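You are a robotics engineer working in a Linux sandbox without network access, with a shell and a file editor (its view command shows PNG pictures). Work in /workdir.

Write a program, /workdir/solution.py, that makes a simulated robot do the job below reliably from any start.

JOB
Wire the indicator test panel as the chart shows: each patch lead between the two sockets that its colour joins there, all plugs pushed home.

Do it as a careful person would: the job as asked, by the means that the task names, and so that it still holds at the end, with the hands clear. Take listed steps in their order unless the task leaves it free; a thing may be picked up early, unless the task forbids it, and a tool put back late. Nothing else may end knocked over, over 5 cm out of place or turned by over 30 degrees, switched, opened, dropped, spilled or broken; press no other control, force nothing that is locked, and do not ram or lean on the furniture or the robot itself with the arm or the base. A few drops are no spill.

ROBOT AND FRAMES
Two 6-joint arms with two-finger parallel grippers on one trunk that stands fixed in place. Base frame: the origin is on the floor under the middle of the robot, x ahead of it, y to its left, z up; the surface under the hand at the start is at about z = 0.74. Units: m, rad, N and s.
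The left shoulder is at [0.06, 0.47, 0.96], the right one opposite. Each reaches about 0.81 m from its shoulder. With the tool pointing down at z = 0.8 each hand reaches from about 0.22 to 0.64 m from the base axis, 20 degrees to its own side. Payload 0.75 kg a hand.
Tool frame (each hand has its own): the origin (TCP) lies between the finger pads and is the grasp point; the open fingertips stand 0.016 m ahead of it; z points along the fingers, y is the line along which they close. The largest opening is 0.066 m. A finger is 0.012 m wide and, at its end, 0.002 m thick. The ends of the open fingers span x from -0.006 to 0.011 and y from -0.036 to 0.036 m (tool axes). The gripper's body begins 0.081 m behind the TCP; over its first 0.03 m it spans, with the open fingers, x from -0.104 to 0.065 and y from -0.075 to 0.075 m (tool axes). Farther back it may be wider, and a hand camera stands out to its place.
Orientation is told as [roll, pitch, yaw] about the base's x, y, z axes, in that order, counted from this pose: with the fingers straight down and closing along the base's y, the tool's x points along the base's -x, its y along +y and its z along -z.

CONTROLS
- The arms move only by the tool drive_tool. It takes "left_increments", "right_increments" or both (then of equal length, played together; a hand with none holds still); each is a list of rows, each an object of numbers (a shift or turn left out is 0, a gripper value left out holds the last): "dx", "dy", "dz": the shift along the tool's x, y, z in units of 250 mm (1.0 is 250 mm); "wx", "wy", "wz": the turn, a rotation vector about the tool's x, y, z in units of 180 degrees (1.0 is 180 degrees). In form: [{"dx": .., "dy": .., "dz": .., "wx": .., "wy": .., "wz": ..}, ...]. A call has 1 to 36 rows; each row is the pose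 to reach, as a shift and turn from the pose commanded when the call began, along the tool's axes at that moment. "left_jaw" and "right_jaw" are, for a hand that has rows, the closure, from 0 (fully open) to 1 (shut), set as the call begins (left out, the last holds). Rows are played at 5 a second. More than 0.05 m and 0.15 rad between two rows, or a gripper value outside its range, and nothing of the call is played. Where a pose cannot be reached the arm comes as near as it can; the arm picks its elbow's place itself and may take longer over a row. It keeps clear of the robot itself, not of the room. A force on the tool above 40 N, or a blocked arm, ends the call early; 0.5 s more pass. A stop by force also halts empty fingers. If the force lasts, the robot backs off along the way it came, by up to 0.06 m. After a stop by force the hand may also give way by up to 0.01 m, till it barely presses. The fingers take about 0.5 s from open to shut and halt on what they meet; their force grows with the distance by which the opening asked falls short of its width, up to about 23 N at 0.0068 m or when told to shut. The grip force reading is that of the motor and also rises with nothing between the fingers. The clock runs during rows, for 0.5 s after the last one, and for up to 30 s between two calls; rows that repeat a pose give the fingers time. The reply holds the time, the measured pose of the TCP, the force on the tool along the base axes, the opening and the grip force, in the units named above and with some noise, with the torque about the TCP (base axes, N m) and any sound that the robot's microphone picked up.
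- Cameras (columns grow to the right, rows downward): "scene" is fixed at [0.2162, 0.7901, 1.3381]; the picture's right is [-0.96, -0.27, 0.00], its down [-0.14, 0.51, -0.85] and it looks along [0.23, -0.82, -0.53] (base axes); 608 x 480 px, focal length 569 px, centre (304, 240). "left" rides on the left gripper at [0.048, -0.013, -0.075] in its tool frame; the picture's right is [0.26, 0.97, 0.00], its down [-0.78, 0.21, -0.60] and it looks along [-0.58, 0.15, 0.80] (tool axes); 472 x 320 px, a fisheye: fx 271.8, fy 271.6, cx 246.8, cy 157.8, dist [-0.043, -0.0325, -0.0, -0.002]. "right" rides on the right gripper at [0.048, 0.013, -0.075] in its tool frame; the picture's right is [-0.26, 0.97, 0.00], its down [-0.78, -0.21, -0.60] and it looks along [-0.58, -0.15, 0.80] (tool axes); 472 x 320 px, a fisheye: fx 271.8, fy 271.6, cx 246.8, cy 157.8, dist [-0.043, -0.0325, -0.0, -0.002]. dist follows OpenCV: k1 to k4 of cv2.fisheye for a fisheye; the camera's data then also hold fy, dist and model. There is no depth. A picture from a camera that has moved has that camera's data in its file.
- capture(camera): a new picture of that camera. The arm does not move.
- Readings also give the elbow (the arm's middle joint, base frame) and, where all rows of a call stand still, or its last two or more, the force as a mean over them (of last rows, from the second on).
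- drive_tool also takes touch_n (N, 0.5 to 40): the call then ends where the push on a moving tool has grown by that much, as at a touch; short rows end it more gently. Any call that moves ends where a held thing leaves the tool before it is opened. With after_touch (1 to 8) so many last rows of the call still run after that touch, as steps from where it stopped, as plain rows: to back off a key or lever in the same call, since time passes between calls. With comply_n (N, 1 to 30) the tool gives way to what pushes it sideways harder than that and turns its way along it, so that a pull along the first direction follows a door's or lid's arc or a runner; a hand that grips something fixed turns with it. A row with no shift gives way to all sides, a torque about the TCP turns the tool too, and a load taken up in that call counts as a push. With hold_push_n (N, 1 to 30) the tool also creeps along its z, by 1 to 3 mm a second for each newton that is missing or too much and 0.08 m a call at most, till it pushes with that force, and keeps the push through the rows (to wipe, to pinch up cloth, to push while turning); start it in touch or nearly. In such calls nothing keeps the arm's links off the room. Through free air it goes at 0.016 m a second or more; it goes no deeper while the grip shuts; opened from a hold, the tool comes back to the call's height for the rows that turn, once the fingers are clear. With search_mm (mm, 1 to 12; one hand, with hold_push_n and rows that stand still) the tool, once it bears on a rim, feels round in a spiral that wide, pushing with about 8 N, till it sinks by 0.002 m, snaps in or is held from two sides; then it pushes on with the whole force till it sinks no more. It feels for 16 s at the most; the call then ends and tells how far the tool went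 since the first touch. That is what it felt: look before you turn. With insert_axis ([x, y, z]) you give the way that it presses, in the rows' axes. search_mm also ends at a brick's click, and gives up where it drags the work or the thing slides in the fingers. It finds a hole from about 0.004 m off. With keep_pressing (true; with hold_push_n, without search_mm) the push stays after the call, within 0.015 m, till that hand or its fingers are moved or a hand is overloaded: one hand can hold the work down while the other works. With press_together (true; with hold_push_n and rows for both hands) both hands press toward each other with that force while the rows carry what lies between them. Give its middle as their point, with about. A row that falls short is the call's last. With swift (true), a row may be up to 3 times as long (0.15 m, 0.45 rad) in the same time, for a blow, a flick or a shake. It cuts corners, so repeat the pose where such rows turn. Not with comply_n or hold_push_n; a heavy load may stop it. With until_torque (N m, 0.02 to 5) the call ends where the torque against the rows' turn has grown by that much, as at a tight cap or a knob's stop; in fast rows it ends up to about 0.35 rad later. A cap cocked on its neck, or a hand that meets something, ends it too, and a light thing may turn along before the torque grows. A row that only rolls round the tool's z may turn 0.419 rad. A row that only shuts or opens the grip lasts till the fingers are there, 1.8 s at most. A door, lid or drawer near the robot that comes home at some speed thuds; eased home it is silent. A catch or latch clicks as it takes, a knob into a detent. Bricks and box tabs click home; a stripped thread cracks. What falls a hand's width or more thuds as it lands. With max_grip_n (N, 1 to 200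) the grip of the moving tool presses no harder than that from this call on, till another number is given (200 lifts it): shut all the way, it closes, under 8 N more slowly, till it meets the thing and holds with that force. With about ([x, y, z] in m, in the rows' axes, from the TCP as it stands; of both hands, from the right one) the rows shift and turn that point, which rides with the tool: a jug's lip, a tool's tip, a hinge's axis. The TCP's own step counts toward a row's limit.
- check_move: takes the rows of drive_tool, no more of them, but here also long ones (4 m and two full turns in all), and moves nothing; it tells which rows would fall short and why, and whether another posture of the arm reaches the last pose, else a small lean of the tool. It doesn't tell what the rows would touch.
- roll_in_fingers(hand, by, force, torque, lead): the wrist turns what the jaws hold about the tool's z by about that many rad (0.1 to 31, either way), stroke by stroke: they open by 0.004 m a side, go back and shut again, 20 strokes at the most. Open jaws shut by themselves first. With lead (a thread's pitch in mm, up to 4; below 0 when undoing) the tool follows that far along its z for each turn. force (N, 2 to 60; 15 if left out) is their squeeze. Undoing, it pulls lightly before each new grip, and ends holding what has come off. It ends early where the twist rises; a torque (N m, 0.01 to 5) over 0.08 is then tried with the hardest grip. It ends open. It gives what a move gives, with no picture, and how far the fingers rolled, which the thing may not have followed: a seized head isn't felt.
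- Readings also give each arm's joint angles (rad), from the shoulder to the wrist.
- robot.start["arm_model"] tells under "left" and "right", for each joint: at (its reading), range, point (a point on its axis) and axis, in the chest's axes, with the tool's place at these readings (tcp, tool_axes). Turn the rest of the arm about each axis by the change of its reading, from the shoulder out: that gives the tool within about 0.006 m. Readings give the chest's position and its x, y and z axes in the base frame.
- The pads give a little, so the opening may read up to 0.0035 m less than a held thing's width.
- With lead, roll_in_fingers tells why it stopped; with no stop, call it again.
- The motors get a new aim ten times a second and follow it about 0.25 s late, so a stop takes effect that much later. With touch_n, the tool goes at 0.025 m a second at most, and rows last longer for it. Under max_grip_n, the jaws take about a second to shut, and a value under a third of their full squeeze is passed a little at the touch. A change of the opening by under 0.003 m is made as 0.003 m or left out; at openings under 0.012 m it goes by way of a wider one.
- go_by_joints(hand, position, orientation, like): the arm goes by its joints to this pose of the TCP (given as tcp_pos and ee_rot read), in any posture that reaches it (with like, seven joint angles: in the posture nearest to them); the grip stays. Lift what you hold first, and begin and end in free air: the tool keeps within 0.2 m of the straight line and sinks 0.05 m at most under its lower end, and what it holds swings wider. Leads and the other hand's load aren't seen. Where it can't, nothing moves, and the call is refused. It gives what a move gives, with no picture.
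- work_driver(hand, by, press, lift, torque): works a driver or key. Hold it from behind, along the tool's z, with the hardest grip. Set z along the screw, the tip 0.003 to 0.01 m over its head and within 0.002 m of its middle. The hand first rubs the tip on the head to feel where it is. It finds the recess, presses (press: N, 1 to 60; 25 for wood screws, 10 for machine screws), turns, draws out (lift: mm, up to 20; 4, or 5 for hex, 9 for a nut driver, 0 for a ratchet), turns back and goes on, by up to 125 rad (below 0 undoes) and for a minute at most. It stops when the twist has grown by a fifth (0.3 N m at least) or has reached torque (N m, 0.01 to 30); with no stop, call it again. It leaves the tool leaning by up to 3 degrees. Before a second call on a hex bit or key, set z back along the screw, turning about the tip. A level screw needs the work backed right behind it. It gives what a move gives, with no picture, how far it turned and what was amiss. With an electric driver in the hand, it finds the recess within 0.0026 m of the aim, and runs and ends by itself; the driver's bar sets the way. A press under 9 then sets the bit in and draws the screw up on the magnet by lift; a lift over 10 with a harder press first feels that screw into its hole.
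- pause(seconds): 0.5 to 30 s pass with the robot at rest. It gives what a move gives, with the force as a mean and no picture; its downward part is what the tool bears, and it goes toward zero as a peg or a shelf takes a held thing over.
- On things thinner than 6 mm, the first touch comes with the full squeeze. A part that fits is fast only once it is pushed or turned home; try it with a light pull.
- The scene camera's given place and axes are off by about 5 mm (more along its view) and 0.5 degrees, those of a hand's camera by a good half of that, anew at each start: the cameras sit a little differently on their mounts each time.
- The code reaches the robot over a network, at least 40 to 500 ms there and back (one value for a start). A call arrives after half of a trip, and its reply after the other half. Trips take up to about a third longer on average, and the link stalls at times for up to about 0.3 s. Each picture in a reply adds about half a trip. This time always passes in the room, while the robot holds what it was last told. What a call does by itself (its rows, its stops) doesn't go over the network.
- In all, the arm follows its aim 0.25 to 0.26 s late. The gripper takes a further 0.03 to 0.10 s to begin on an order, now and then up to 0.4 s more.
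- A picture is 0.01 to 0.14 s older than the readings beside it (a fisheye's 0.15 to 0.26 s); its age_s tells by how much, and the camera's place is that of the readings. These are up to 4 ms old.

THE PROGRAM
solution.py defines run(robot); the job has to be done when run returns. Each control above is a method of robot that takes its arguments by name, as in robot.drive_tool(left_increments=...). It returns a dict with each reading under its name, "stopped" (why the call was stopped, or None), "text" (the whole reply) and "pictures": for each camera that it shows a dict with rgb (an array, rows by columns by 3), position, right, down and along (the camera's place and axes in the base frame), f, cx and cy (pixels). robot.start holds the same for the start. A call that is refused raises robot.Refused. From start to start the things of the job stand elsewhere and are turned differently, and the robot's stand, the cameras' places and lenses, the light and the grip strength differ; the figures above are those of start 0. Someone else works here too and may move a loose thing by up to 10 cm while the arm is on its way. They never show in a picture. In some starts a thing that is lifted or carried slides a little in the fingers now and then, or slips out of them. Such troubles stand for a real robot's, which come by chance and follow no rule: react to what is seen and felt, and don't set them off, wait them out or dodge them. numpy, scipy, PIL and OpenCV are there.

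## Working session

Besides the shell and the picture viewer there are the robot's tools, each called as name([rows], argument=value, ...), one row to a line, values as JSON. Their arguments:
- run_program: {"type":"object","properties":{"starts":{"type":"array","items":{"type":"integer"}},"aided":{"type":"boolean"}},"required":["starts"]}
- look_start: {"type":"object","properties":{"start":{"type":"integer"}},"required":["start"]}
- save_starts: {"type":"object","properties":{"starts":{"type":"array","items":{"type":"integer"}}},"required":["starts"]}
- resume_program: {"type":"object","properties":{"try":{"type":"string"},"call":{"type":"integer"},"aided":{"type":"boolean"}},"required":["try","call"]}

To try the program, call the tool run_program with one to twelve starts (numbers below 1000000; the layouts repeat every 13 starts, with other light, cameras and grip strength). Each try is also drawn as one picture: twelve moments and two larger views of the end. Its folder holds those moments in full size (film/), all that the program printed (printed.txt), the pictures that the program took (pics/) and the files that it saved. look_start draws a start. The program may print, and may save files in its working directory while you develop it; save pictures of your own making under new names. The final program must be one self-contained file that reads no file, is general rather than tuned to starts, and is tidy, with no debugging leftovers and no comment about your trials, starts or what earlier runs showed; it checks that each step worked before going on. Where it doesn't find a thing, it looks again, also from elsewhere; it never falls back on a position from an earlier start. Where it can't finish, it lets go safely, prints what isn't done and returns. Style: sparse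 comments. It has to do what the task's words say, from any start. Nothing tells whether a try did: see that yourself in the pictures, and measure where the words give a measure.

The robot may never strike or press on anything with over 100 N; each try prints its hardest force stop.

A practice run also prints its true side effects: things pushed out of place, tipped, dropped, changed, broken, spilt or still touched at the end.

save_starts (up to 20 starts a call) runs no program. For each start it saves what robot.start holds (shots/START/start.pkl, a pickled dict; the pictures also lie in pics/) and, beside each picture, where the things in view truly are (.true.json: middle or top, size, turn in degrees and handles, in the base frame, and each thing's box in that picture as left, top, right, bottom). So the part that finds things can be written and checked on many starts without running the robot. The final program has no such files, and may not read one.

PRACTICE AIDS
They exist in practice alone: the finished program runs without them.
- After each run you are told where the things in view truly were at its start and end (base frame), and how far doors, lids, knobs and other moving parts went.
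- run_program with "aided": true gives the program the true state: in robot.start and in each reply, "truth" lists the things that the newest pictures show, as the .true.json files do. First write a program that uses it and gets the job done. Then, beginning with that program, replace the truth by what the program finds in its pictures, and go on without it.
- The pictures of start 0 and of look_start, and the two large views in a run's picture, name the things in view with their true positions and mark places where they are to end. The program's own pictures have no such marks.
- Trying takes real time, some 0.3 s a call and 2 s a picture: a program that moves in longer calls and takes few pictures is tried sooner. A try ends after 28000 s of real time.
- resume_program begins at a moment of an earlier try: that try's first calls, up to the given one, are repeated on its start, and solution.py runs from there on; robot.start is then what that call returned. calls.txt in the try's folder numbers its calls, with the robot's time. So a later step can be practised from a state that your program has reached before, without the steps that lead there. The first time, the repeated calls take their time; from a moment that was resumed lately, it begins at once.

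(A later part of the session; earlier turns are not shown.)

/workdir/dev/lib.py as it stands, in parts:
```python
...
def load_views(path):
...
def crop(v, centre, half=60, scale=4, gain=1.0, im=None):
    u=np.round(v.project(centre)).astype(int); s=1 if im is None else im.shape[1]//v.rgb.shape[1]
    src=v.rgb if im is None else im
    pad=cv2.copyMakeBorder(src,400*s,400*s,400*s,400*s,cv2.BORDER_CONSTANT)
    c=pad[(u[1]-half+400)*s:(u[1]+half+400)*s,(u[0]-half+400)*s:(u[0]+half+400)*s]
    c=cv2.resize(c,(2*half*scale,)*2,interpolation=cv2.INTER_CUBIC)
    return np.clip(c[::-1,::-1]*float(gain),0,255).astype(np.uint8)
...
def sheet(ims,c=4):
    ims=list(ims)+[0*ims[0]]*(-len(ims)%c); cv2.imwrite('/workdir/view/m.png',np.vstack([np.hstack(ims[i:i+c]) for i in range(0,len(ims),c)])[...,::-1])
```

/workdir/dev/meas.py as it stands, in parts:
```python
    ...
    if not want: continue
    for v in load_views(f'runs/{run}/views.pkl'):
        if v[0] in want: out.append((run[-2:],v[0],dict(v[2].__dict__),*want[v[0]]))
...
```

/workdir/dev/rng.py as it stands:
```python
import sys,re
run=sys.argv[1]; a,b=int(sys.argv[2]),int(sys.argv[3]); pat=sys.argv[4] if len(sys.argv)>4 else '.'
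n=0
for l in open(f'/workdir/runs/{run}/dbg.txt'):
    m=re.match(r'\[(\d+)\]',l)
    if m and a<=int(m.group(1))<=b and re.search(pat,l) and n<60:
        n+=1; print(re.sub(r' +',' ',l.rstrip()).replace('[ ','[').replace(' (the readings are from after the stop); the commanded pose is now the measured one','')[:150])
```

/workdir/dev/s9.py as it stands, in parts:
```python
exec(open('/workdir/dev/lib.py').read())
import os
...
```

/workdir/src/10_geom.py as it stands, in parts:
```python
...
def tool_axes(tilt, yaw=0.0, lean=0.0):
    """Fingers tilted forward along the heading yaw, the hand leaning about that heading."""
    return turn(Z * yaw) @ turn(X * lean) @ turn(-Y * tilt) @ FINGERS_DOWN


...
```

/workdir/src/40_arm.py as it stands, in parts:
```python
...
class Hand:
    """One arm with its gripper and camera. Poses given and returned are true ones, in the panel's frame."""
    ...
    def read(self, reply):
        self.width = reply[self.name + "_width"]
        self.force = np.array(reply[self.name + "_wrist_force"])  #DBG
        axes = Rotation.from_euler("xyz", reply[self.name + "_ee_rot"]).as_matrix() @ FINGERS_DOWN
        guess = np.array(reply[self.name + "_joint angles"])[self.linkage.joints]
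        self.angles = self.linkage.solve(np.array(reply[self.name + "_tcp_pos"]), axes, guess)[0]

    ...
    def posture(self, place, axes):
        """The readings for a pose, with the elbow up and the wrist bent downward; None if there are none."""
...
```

View /workdir/runs/014_start41/maps.png

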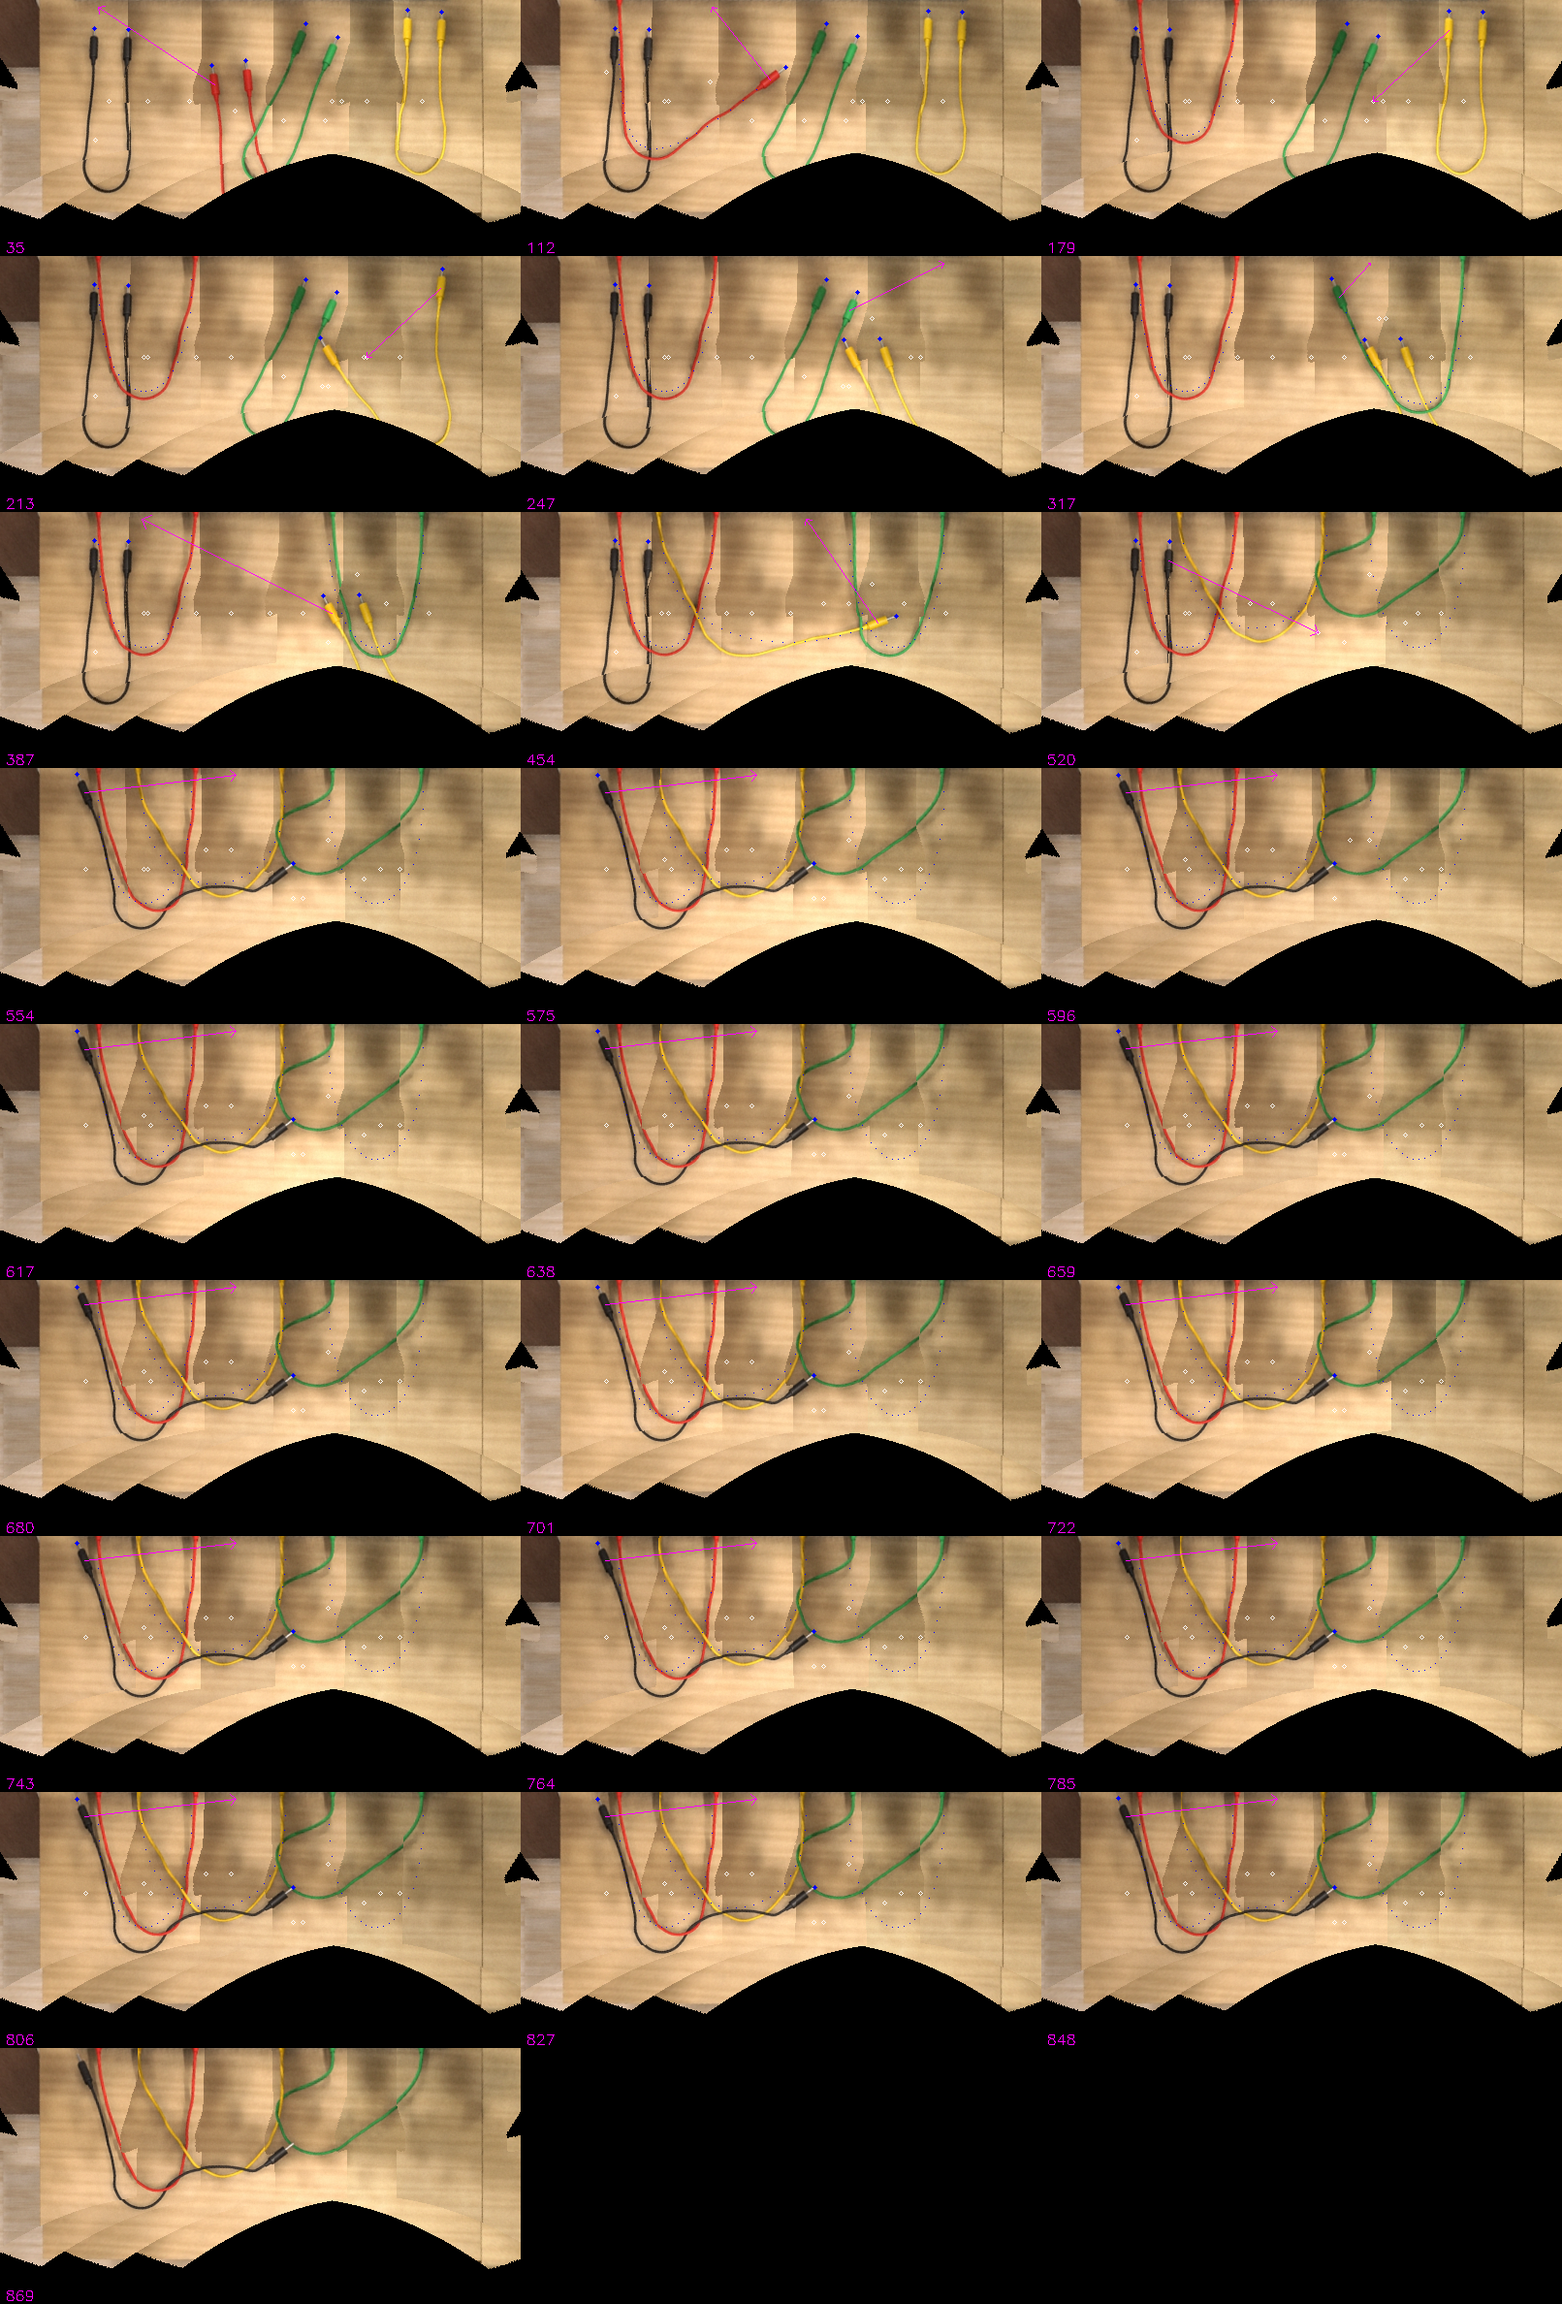

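```bash
cd /workdir; grep  "MOVE\|MISHAP\|REFUSED" runs/014_start45/dbg.txt | sed 's/  */ /g; s/\[ /[/g' | cut -c1-190 | sed -n 8,30p; for s in 40 44 51; do echo == $s; grep -B2 "didn't get" runs/014_start$s/dbg.txt | sed 's/  */ /g; s/\[ /[/g' | cut -c1-170; done
```

```text
[458] MOVE right yellow [-122.4 -198.7] > 4 [-14.5 -38.5] tilt/lean [20. 0. 30.] 0.013 False
[528] MISHAP the right arm stopped: stopped in row 4 (right hand): the force on the tool passed its limit at 40 N (the readings are from after the stop); the commanded pose is now the measur
[547] MISHAP the left arm stopped: stopped in row 4 (left hand): the force on the tool passed its limit at 42 N (the readings are from after the stop); the commanded pose is now the measured
[566] MISHAP the left arm stopped: stopped in row 14 (left hand): the force on the tool passed its limit at 40 N (the readings are from after the stop); the commanded pose is now the measure
[584] MISHAP the left arm stopped: stopped in row 4 (left hand): the force on the tool passed its limit at 40 N (the readings are from after the stop); the commanded pose is now the measured
[600] MOVE left yellow [-125.2 39.6] > 1 [-14.5 183.5] tilt/lean [20. -0. -0.] 0.013 False
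[668] MOVE left black [-180.3 26.7] > None [-160. -40.] tilt/lean [20. -0. -0.] 0.013 False
[691] MISHAP the left arm didn't get where it was sent
[691] MISHAP a place is out of the left arm's reach
[694] MISHAP the left arm didn't get where it was sent
[697] MISHAP the left arm didn't get where it was sent
[700] MISHAP the left arm didn't get where it was sent
[703] MISHAP the left arm didn't get where it was sent
[706] MISHAP the left arm didn't get where it was sent
[709] MISHAP the left arm didn't get where it was sent
[712] MISHAP the left arm didn't get where it was sent
[715] MISHAP the left arm didn't get where it was sent
[718] MISHAP the left arm didn't get where it was sent
[721] MISHAP the left arm didn't get where it was sent
[724] MISHAP the left arm didn't get where it was sent
[727] MISHAP the left arm didn't get where it was sent
[730] MISHAP the left arm didn't get where it was sent
== 40
[683] go l [-181.3 208.3 71.5] err [-0.7 1. -0.7] [-0.1 -0.1 -0. ] F [-1. 0.6 -8.6] w 0.0117
[684] go l [-158.4 -25. 70.5] err [19.5 25.2 -3.8] [2.7 -0.4 0.6] F [-1.7 28. 2.7] w 0.0117
[684] MISHAP the left arm didn't get where it was sent
[685] go l [-138.9 0.2 66.7] err [5.1 3.9 0.8] [0.5 -0.1 0.2] F [1.4 3.4 2. ] w 0.0117
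[686] go l [-158.4 -25. 70.5] err [21.3 22.7 -0.8] [2.3 -0.5 0.8] F [4.3 17.3 -2.8] w 0.0117
[686] MISHAP the left arm didn't get where it was sent
== 44
[595] go l [-204.4 -0. 18.7] err [8.7 6.5 2. ] [0.8 -0.7 0.5] F [6.2 19.7 6.2] w 0.0115
[598] go l [-195.6 4.6 120. ] err [-26.8 -15.6 2.9] [-2. 0.8 -1.7] F [0.3 0.7 -5.5] w 0.0224
[598] MISHAP the left arm didn't get where it was sent
== 51
[376] go r [-160.4 -4.2 72.2] err [18.8 -20.8 -5.9] [-2.6 -0.5 -1.8] F [-1.3 -23.5 1.1] w 0.0113
[377] go r [-160.4 0.3 40.2] err [25. -18.2 0.9] [-1.4 -0.5 -1.9] F [5. -31.6 4.1] w 0.0113
[377] MISHAP the right arm didn't get where it was sent
--
[384] go l [-190. 160. 170.] err [0.7 2.1 -0.1] [-0.4 -0. 0.1] F [-9.5 7.4 -1.6] w 0.0659
[386] go l [-190. 50. 170.] err [1.1 48.8 -2.8] [0.2 0.3 0.4] F [-9.5 14.1 -0.6] w 0.0651
[386] MISHAP the left arm didn't get where it was sent
[388] go r [-139.6 -25.5 120.1] err [10.2 23.1 -27.1] [0.9 -2. -0.4] F [-6.2 -13.8 1.8] w 0.0222
[388] MISHAP the right arm didn't get where it was sent
--
[715] STOPPED stopped (left hand): the force on the tool passed its limit at 51 N (the readings are from after the stop); the commanded pose is now the measured one
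[716] go l [-190. 270. 170.] err [117.2 -387.5 -37.9] [-7.9 -40.8 -0.5] F [-3.6 5.8 0. ] w 0.0659
[716] MISHAP the left arm didn't get where it was sent
```

View /workdir/runs/014_start45/film.png

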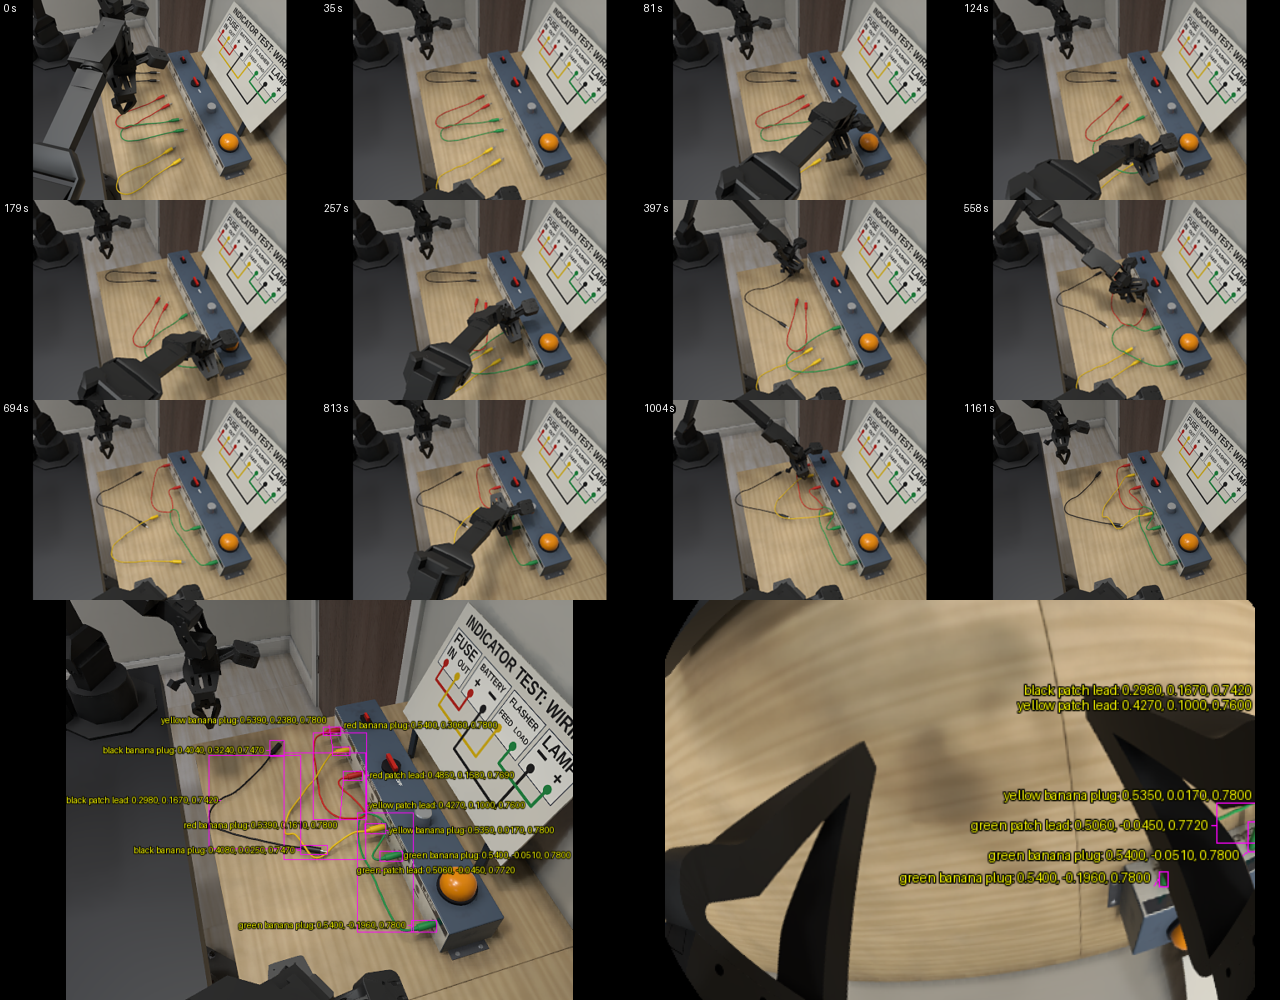

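```bash
cd /workdir; python3 dev/rng.py 014_start45 680 698; sed -n '690,697p' runs/014_start45/calls.txt | cut -c1-200; echo; python3 dev/rng.py 014_start51 374 390;  python3 dev/rng.py 014_start51 705 722
```

```text
[680] held tip [-165. 24.1 46.9] mid [-185.6 42.8 43.6] yp [-42.2 6.6] x [-1. 0. -0.9] 0.62 23 2.0 TRUE [-174.1 35.8 43. ] -41 94
[680] RIDER 0.78
[681] go l [-203.9 59.5 60.7] err [-11.1 2.7 -11. ] [1.8 1.6 -0.6] F [6.7 -9.5 -5.5] w 0.0118
[682] held tip [-193. 43.7 37.8] mid [-213.5 62.7 36.2] yp [-42.9 3.2] x [-0.9 -0.1 -1.6] 0.92 34 3.0 TRUE [-203.1 56.8 37. ] -42 91
[682] pin 5 1.3 -3.4378
[682] measured [-193.9 44.9 36.9] yp [-41.8 -1.3] x [-1. -0.1 -1.4] -2.0334 0.92 True
[683] go l [-213.1 62.4 74.4] err [-0.8 1.5 -1.7] [0.4 0.2 0. ] F [3.6 -2. -8. ] w 0.0118
[684] go l [-159.4 -40. 70.7] err [16.7 23.8 -6.7] [2.7 0.2 0.9] F [-0.1 25.7 0. ] w 0.0118
[685] go l [-159.4 -40. 38.7] err [17.7 16.9 -0.2] [2. -0.2 1.3] F [5.1 32.9 4.7] w 0.012
[686] held tip [-115.4 -23.4 24.8] mid [-143.3 -24. 26.1] yp [1.2 -2.5] x [-0. -0. 0.2] 0.78 28 0.6 TRUE [-130.1 -29.2 25. ] 0 90
[687] go l [-159.4 -40. 18.7] err [20. 16.2 2. ] [1. -0.8 1.7] F [19.7 22.7 6.9] w 0.012
[689] go l [-145. -29.2 120. ] err [-5.5 1. -22.9] [1.6 1. -0.2] F [17.9 16.5 -13.7] w 0.0236
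[690] STOPPED stopped (left hand): the force on the tool passed its limit at 40 N
[691] go l [-190. 270. 170.] err [53.9 -366.7 -108.6] [4.9 -28.9 -2.8] F [-0.8 3.6 3.3] w 0.0657
[691] MISHAP the left arm didn't get where it was sent
[691] MISHAP a place is out of the left arm's reach
[694] go l [-190. 270. 170.] err [-14.2 -40.7 4.7] [-2.6 -1.3 -3.4] F [-8.2 4.3 -0.5] w 0.0657
[694] MISHAP the left arm didn't get where it was sent
[697] go l [-190. 270. 170.] err [-13.9 -39.9 5.1] [-2.5 -1.4 -3.8] F [-8.7 4.7 -0.7] w 0.0657
[697] MISHAP the left arm didn't get where it was sent
690 1097.4 s go_by_joints
691 1098.8 s drive_tool
692 1101.9 s go_by_joints
693 1102.8 s go_by_joints
694 1105.0 s drive_tool
695 1106.3 s go_by_joints
696 1107.2 s go_by_joints
697 1109.1 s drive_tool

[374] held tip [-151.3 -156.6 31.3] mid [-175.2 -142. 31.2] yp [-31.3 0.1] x [-0. -0.1 0.1] 0.82 27 0.3 TRUE [-168.5 -147.5 31. ] -31 90
[374] pin 4 1.2 -3.2713
[374] measured [-151.3 -156.6 31.3] yp [-31.3 0.1] x [-0.2 -0. 0.2] 0.0133 0.82 False
[375] go r [-176.9 -141.1 72.8] err [-0.8 -1.4 -2.3] [-0.4 0. -0.2] F [0.4 -1.1 -5.5] w 0.0113
[376] go r [-160.4 -4.2 72.2] err [18.8 -20.8 -5.9] [-2.6 -0.5 -1.8] F [-1.3 -23.5 1.1] w 0.0113
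[377] go r [-160.4 0.3 40.2] err [25. -18.2 0.9] [-1.4 -0.5 -1.9] F [5. -31.6 4.1] w 0.0113
[377] MISHAP the right arm didn't get where it was sent
[378] go r [-136.3 -16.7 19.8] err [6.7 -1.5 4.1] [0.5 -0.2 -0.4] F [-0.9 -28.3 5.4] w 0.0113
[380] go r [-128.7 -19. 120. ] err [-3.6 -2.6 -20.3] [-1.7 0.8 -0.1] F [7.3 -8.7 -11.1] w 0.0211
[381] STOPPED stopped (right hand): the force on the tool passed its limit at 40 N
[381] TEXT ['heard: thud']
[382] go l [-190. 270. 170.] err [1. -1.5 0.8] [0.2 0.1 0.1] F [-9.6 4.2 -2. ] w 0.0659
[384] go l [-190. 160. 170.] err [0.7 2.1 -0.1] [-0.4 -0. 0.1] F [-9.5 7.4 -1.6] w 0.0659
[386] go l [-190. 50. 170.] err [1.1 48.8 -2.8] [0.2 0.3 0.4] F [-9.5 14.1 -0.6] w 0.0651
[386] MISHAP the left arm didn't get where it was sent
[388] go r [-139.6 -25.5 120.1] err [10.2 23.1 -27.1] [0.9 -2. -0.4] F [-6.2 -13.8 1.8] w 0.0222
[388] MISHAP the right arm didn't get where it was sent
[390] go l [-190. 270. 170.] err [1.5 -1. 2.6] [-0.1 -0.2 -0.2] F [-9.8 3.9 -2.1] w 0.0659
[705] lying [-123.7 -65.6 6.4] [-12. 0.2] 0.89 48 TRUE [-116.5 -71.5 7. ] -12 90
[705] before grip [3.3 0.7 11.9]
[706] grip 0.0117
[707] go l [-155.1 -53.6 40.1] err [1.8 -0.7 -0.5] [0.3 0. -0.3] F [8. -12.5 -5.3] w 0.0117
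[708] held tip [-128. -62. 28.4] mid [-155.4 -56. 28.2] yp [-12.3 0.4] x [0.1 -0. 0.3] 0.69 25 0.6 TRUE [-148.5 -61.5 29. ] -12 90
[708] pin 3 1.2 -3.726
[708] measured [-127.5 -62.1 28.7] yp [-12.3 2.3] x [0.7 0.1 -0.2] 2.2684 0.67 False
[709] go l [-153.2 -54.8 74.6] err [-1. 2.7 -2.4] [0.4 0.2 0.2] F [-0.3 0.8 -5.6] w 0.0117
[710] STOPPED stopped in row 6 (left hand): the force on the tool passed its limit at 45 N
[710] MISHAP the left arm stopped: stopped in row 6 (left hand): the force on the tool passed its limit at 45 N
[711] go l [-143.4 -3.2 87.9] err [0.4 0.1 0.1] [0. 0.2 0.1] F [6. -5.9 -7.2] w 0.0117
[712] STOPPED stopped in row 3 (left hand): the force on the tool passed its limit at 54 N
[712] MISHAP the left arm stopped: stopped in row 3 (left hand): the force on the tool passed its limit at 54 N
[714] go l [-142.5 4. 124.6] err [2. -0.8 -18.7] [0.8 0.8 0.4] F [18.7 -21.6 -19.4] w 0.0246
[715] STOPPED stopped (left hand): the force on the tool passed its limit at 51 N
[716] go l [-190. 270. 170.] err [117.2 -387.5 -37.9] [-7.9 -40.8 -0.5] F [-3.6 5.8 0. ] w 0.0659
[716] MISHAP the left arm didn't get where it was sent
[719] go l [-190. 270. 170.] err [-1.4 -0.5 -0.8] [0.2 -0. -0.2] F [-10. 3.6 -2.4] w 0.0659
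[720] look l True corr [-0.3 -0.5 2.6] [-0.1 0.2 0. ] sd [1.2 1.3 0.9] (84, 0.93, 0.6)
[721] go l [-190. 160. 170.] err [-0.6 1.7 1.6] [-0. 0.1 0. ] F [-8.9 6.7 -1.9] w 0.0659
```

View /workdir/runs/014_start45/maps.png

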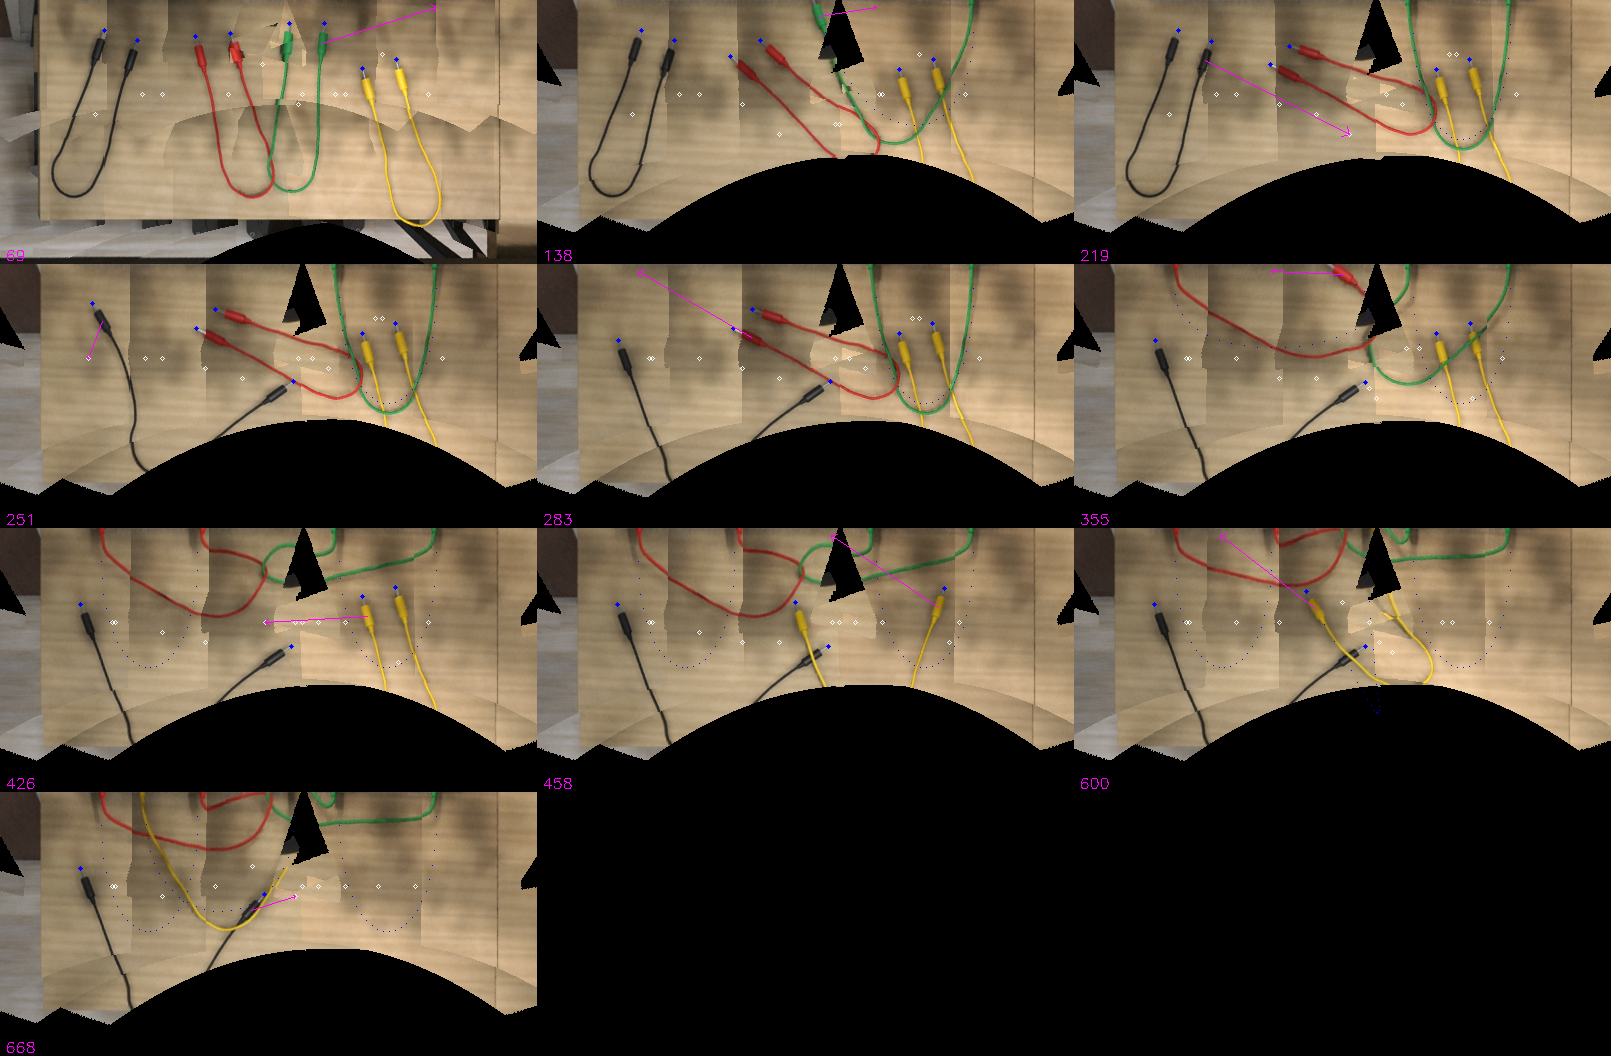

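```bash
cd /workdir; grep -h "mount" runs/014_*/dbg.txt | sed 's/  */ /g' | paste - - | cut -c1-120; cat > dev/vw.py <<'E'
exec(open('/workdir/dev/lib.py').read())
ims=[]; half=int(sys.argv[1])
for a in sys.argv[2:]:
    run,idx=a.split(':'); idx=[int(x) for x in idx.split(',')]
    vs=load_views(f'runs/{run}/views.pkl')
    for k in idx:
        i,n,v,P,A,w,t=min(vs,key=lambda v:abs(v[0]-k))
        im=np.ascontiguousarray(cv2.resize(crop(v,P+A@np.array([0,0,0.0]),half,1,1.4),(300,300),interpolation=cv2.INTER_CUBIC)); cv2.putText(im,'%s/%d'%(run[-2:],i),(3,14),0,0.5,(255,0,255)); ims.append(im)
sheet(ims,5)
E
python3 dev/vw.py 130 014_start45:674,677,680,682,686 014_start40:674,677,680,682,688 014_start51:368,371,374,705,708 014_start44:585,588,590,592,594
```

```text
[7] mount [ 0.6 -0.6 -1.8] 1.0	[16] mount [-1.9 0.6 -0.6] 1.0
[7] mount [-2.5 -0.8 4.1] 1.0	[16] mount [-5.1 0.2 0.6] 1.0
[7] mount [-2.6 -1.6 2.6] 0.9559	[16] mount [-1.5 1.7 -3.6] 1.0
[7] mount [-1.4 -0.4 2.6] 1.0	[16] mount [-2.6 -2.7 2. ] 0.9853
[7] mount [-1.9 0.5 3.2] 0.9706	[16] mount [-2.7 -2.2 3.2] 1.0
[7] mount [ 2.8 -1.3 -2.7] 0.9706	[16] mount [ 4.9 0.3 -8.5] 1.0
[7] mount [ 4. 0.9 -5. ] 0.8676	[16] mount [-5.6 -2.1 1.9] 0.9853
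[7] mount [-2.1 0.8 -0.3] 1.0	[16] mount [ 2.1 -0.6 -1.4] 0.8824
[7] mount [-1.4 3.5 1.9] 0.7647	[16] mount [-1.2 1.3 4.6] 1.0
[7] mount [-2.7 2.3 -1.9] 1.0	[16] mount [ 2.3 2.2 -3.5] 1.0
[7] mount [-5.5 2.3 0.4] 1.0	[16] mount [-0.5 1.1 -2.7] 0.9265
[7] mount [-2.3 0.4 2.6] 0.9853	[16] mount [-0. -1.4 -5. ] 1.0
```

View /workdir/view/m.png

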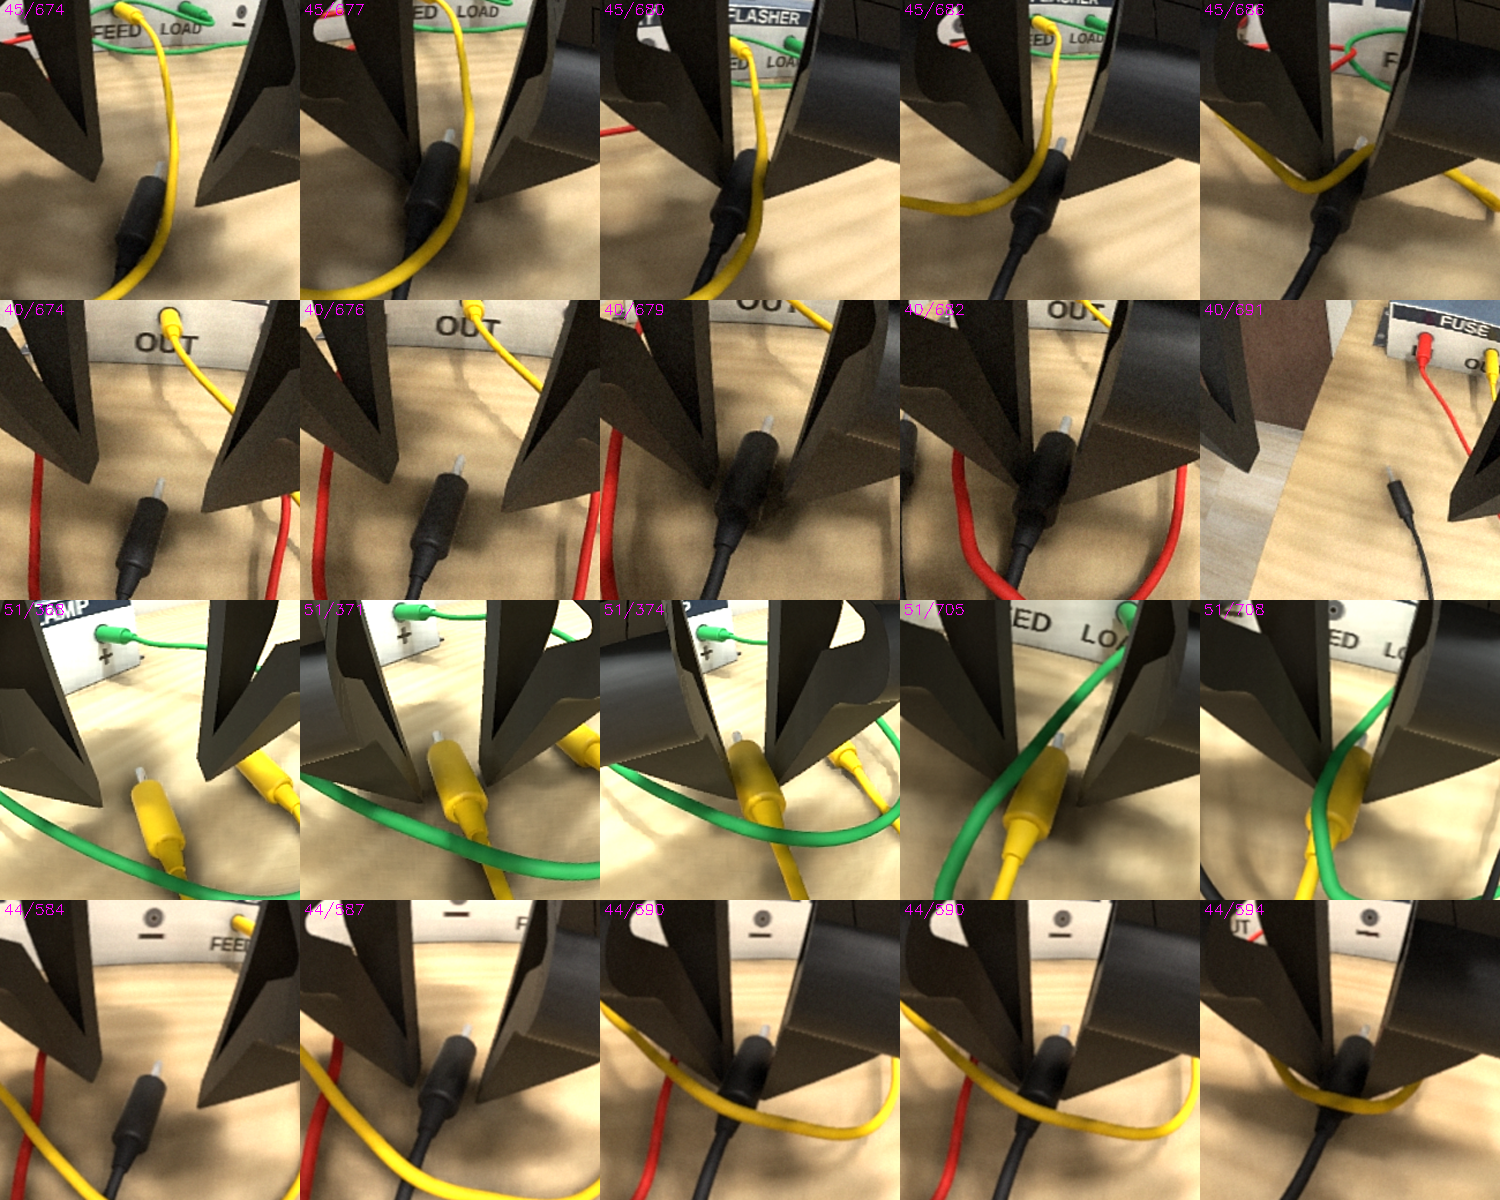

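```bash
cd /workdir; cat > dev/w4.py <<'E'
exec(open('/workdir/dev/lib.py').read())
class R0: start=pickle.load(open('shots/0/start.pkl','rb'))
h=Hand(R0,'left',set()); h.origin=np.array([0,0,0.74]); print(np.round(h.linkage.limits,2).tolist(), h.linkage.straight_elbow, h.linkage.points[1], h.linkage.arm_length, h.linkage.hand_length)
def f(x,y,z,t,yaw=0):
    a=h.posture(np.array([x,y,z]),tool_axes(np.radians(t),np.radians(yaw)))
    if a is None: return ' --'
    room=np.minimum(a-h.linkage.limits[:,0],h.linkage.limits[:,1]-a); e=a[2]-h.linkage.straight_elbow
    return ' J%d'%room.argmin() if room.min()<0.1 else '  E' if e<0.3 else '  W' if a[4]<0.2 else '  .'
ys=np.arange(0.45,-0.21,-0.05)
print(' '*16,''.join('%3d'%round(y*100) for y in ys))
for z in (0.25,0.5):
  for t,yaw in ((20,0),(45,0),(70,0),(45,-40),(70,-40)):
    for x in (0.26,0.35,0.45): print('z%.2f t%d y%3d x%.2f'%(z,t,yaw,x),''.join(f(x,y,z,t,yaw) for y in ys))
E
python3 dev/w4.py
```

```text
[[-3.05, 3.05], [-1.82, 1.22], [0.03, 3.11], [-3.05, 3.05], [-1.83, 2.2], [-3.05, 3.05]] 0.19617712870398396 [0.1 0.5 1. ] 0.6058335108008699 0.19980663152157907
                  45 40 35 30 25 20 15 10  5  0 -5-10-15-20
z0.25 t20 y  0 x0.26   .  .  .  .  .  .  .  .  .  .  . -- -- --
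z0.25 t20 y  0 x0.35   .  .  .  .  .  .  .  .  .  .  E -- -- --
z0.25 t20 y  0 x0.45   .  .  .  .  .  .  .  .  . -- -- -- -- --
z0.25 t45 y  0 x0.26   .  .  .  .  .  .  .  .  .  .  .  . -- --
z0.25 t45 y  0 x0.35   .  .  .  .  .  .  .  .  .  .  . -- -- --
z0.25 t45 y  0 x0.45   .  .  .  .  .  .  .  .  .  .  E -- -- --
z0.25 t70 y  0 x0.26   .  .  .  .  .  .  .  .  .  .  .  . -- --
z0.25 t70 y  0 x0.35   .  .  .  .  .  .  .  .  .  .  .  . -- --
z0.25 t70 y  0 x0.45   W  .  .  .  .  .  .  .  .  .  . -- -- --
z0.25 t45 y-40 x0.26   .  .  .  .  .  .  .  .  .  .  .  .  . --
z0.25 t45 y-40 x0.35   .  .  .  .  .  .  .  .  .  .  .  .  . --
z0.25 t45 y-40 x0.45   .  .  .  .  .  .  .  .  .  .  .  . -- --
z0.25 t70 y-40 x0.26   .  .  .  W  .  .  .  .  .  .  .  .  .  .
z0.25 t70 y-40 x0.35   .  .  .  .  W  W  .  .  .  .  .  .  .  .
z0.25 t70 y-40 x0.45   .  .  .  .  .  .  W  W  .  .  .  .  . --
z0.50 t20 y  0 x0.26   .  .  .  .  .  .  . -- -- -- -- -- -- --
z0.50 t20 y  0 x0.35   .  .  .  .  .  . -- -- -- -- -- -- -- --
z0.50 t20 y  0 x0.45   .  .  .  . -- -- -- -- -- -- -- -- -- --
z0.50 t45 y  0 x0.26   .  .  .  .  .  .  .  .  . -- -- -- -- --
z0.50 t45 y  0 x0.35   .  .  .  .  .  .  .  . -- -- -- -- -- --
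z0.50 t45 y  0 x0.45   .  .  .  .  .  .  . -- -- -- -- -- -- --
z0.50 t70 y  0 x0.26   .  .  .  .  .  .  .  .  .  . -- -- -- --
z0.50 t70 y  0 x0.35   .  .  .  .  .  .  .  .  .  . -- -- -- --
z0.50 t70 y  0 x0.45   .  .  .  .  .  .  .  .  . -- -- -- -- --
z0.50 t45 y-40 x0.26   .  .  .  .  .  .  .  .  .  . -- -- -- --
z0.50 t45 y-40 x0.35   .  .  .  .  .  .  .  .  .  . -- -- -- --
z0.50 t45 y-40 x0.45   .  .  .  .  .  .  .  .  E -- -- -- -- --
z0.50 t70 y-40 x0.26   .  .  .  .  .  .  .  .  .  .  .  . -- --
z0.50 t70 y-40 x0.35   .  .  .  .  .  .  .  .  .  .  .  . -- --
z0.50 t70 y-40 x0.45   .  .  .  .  .  .  .  .  .  .  . -- -- --
```

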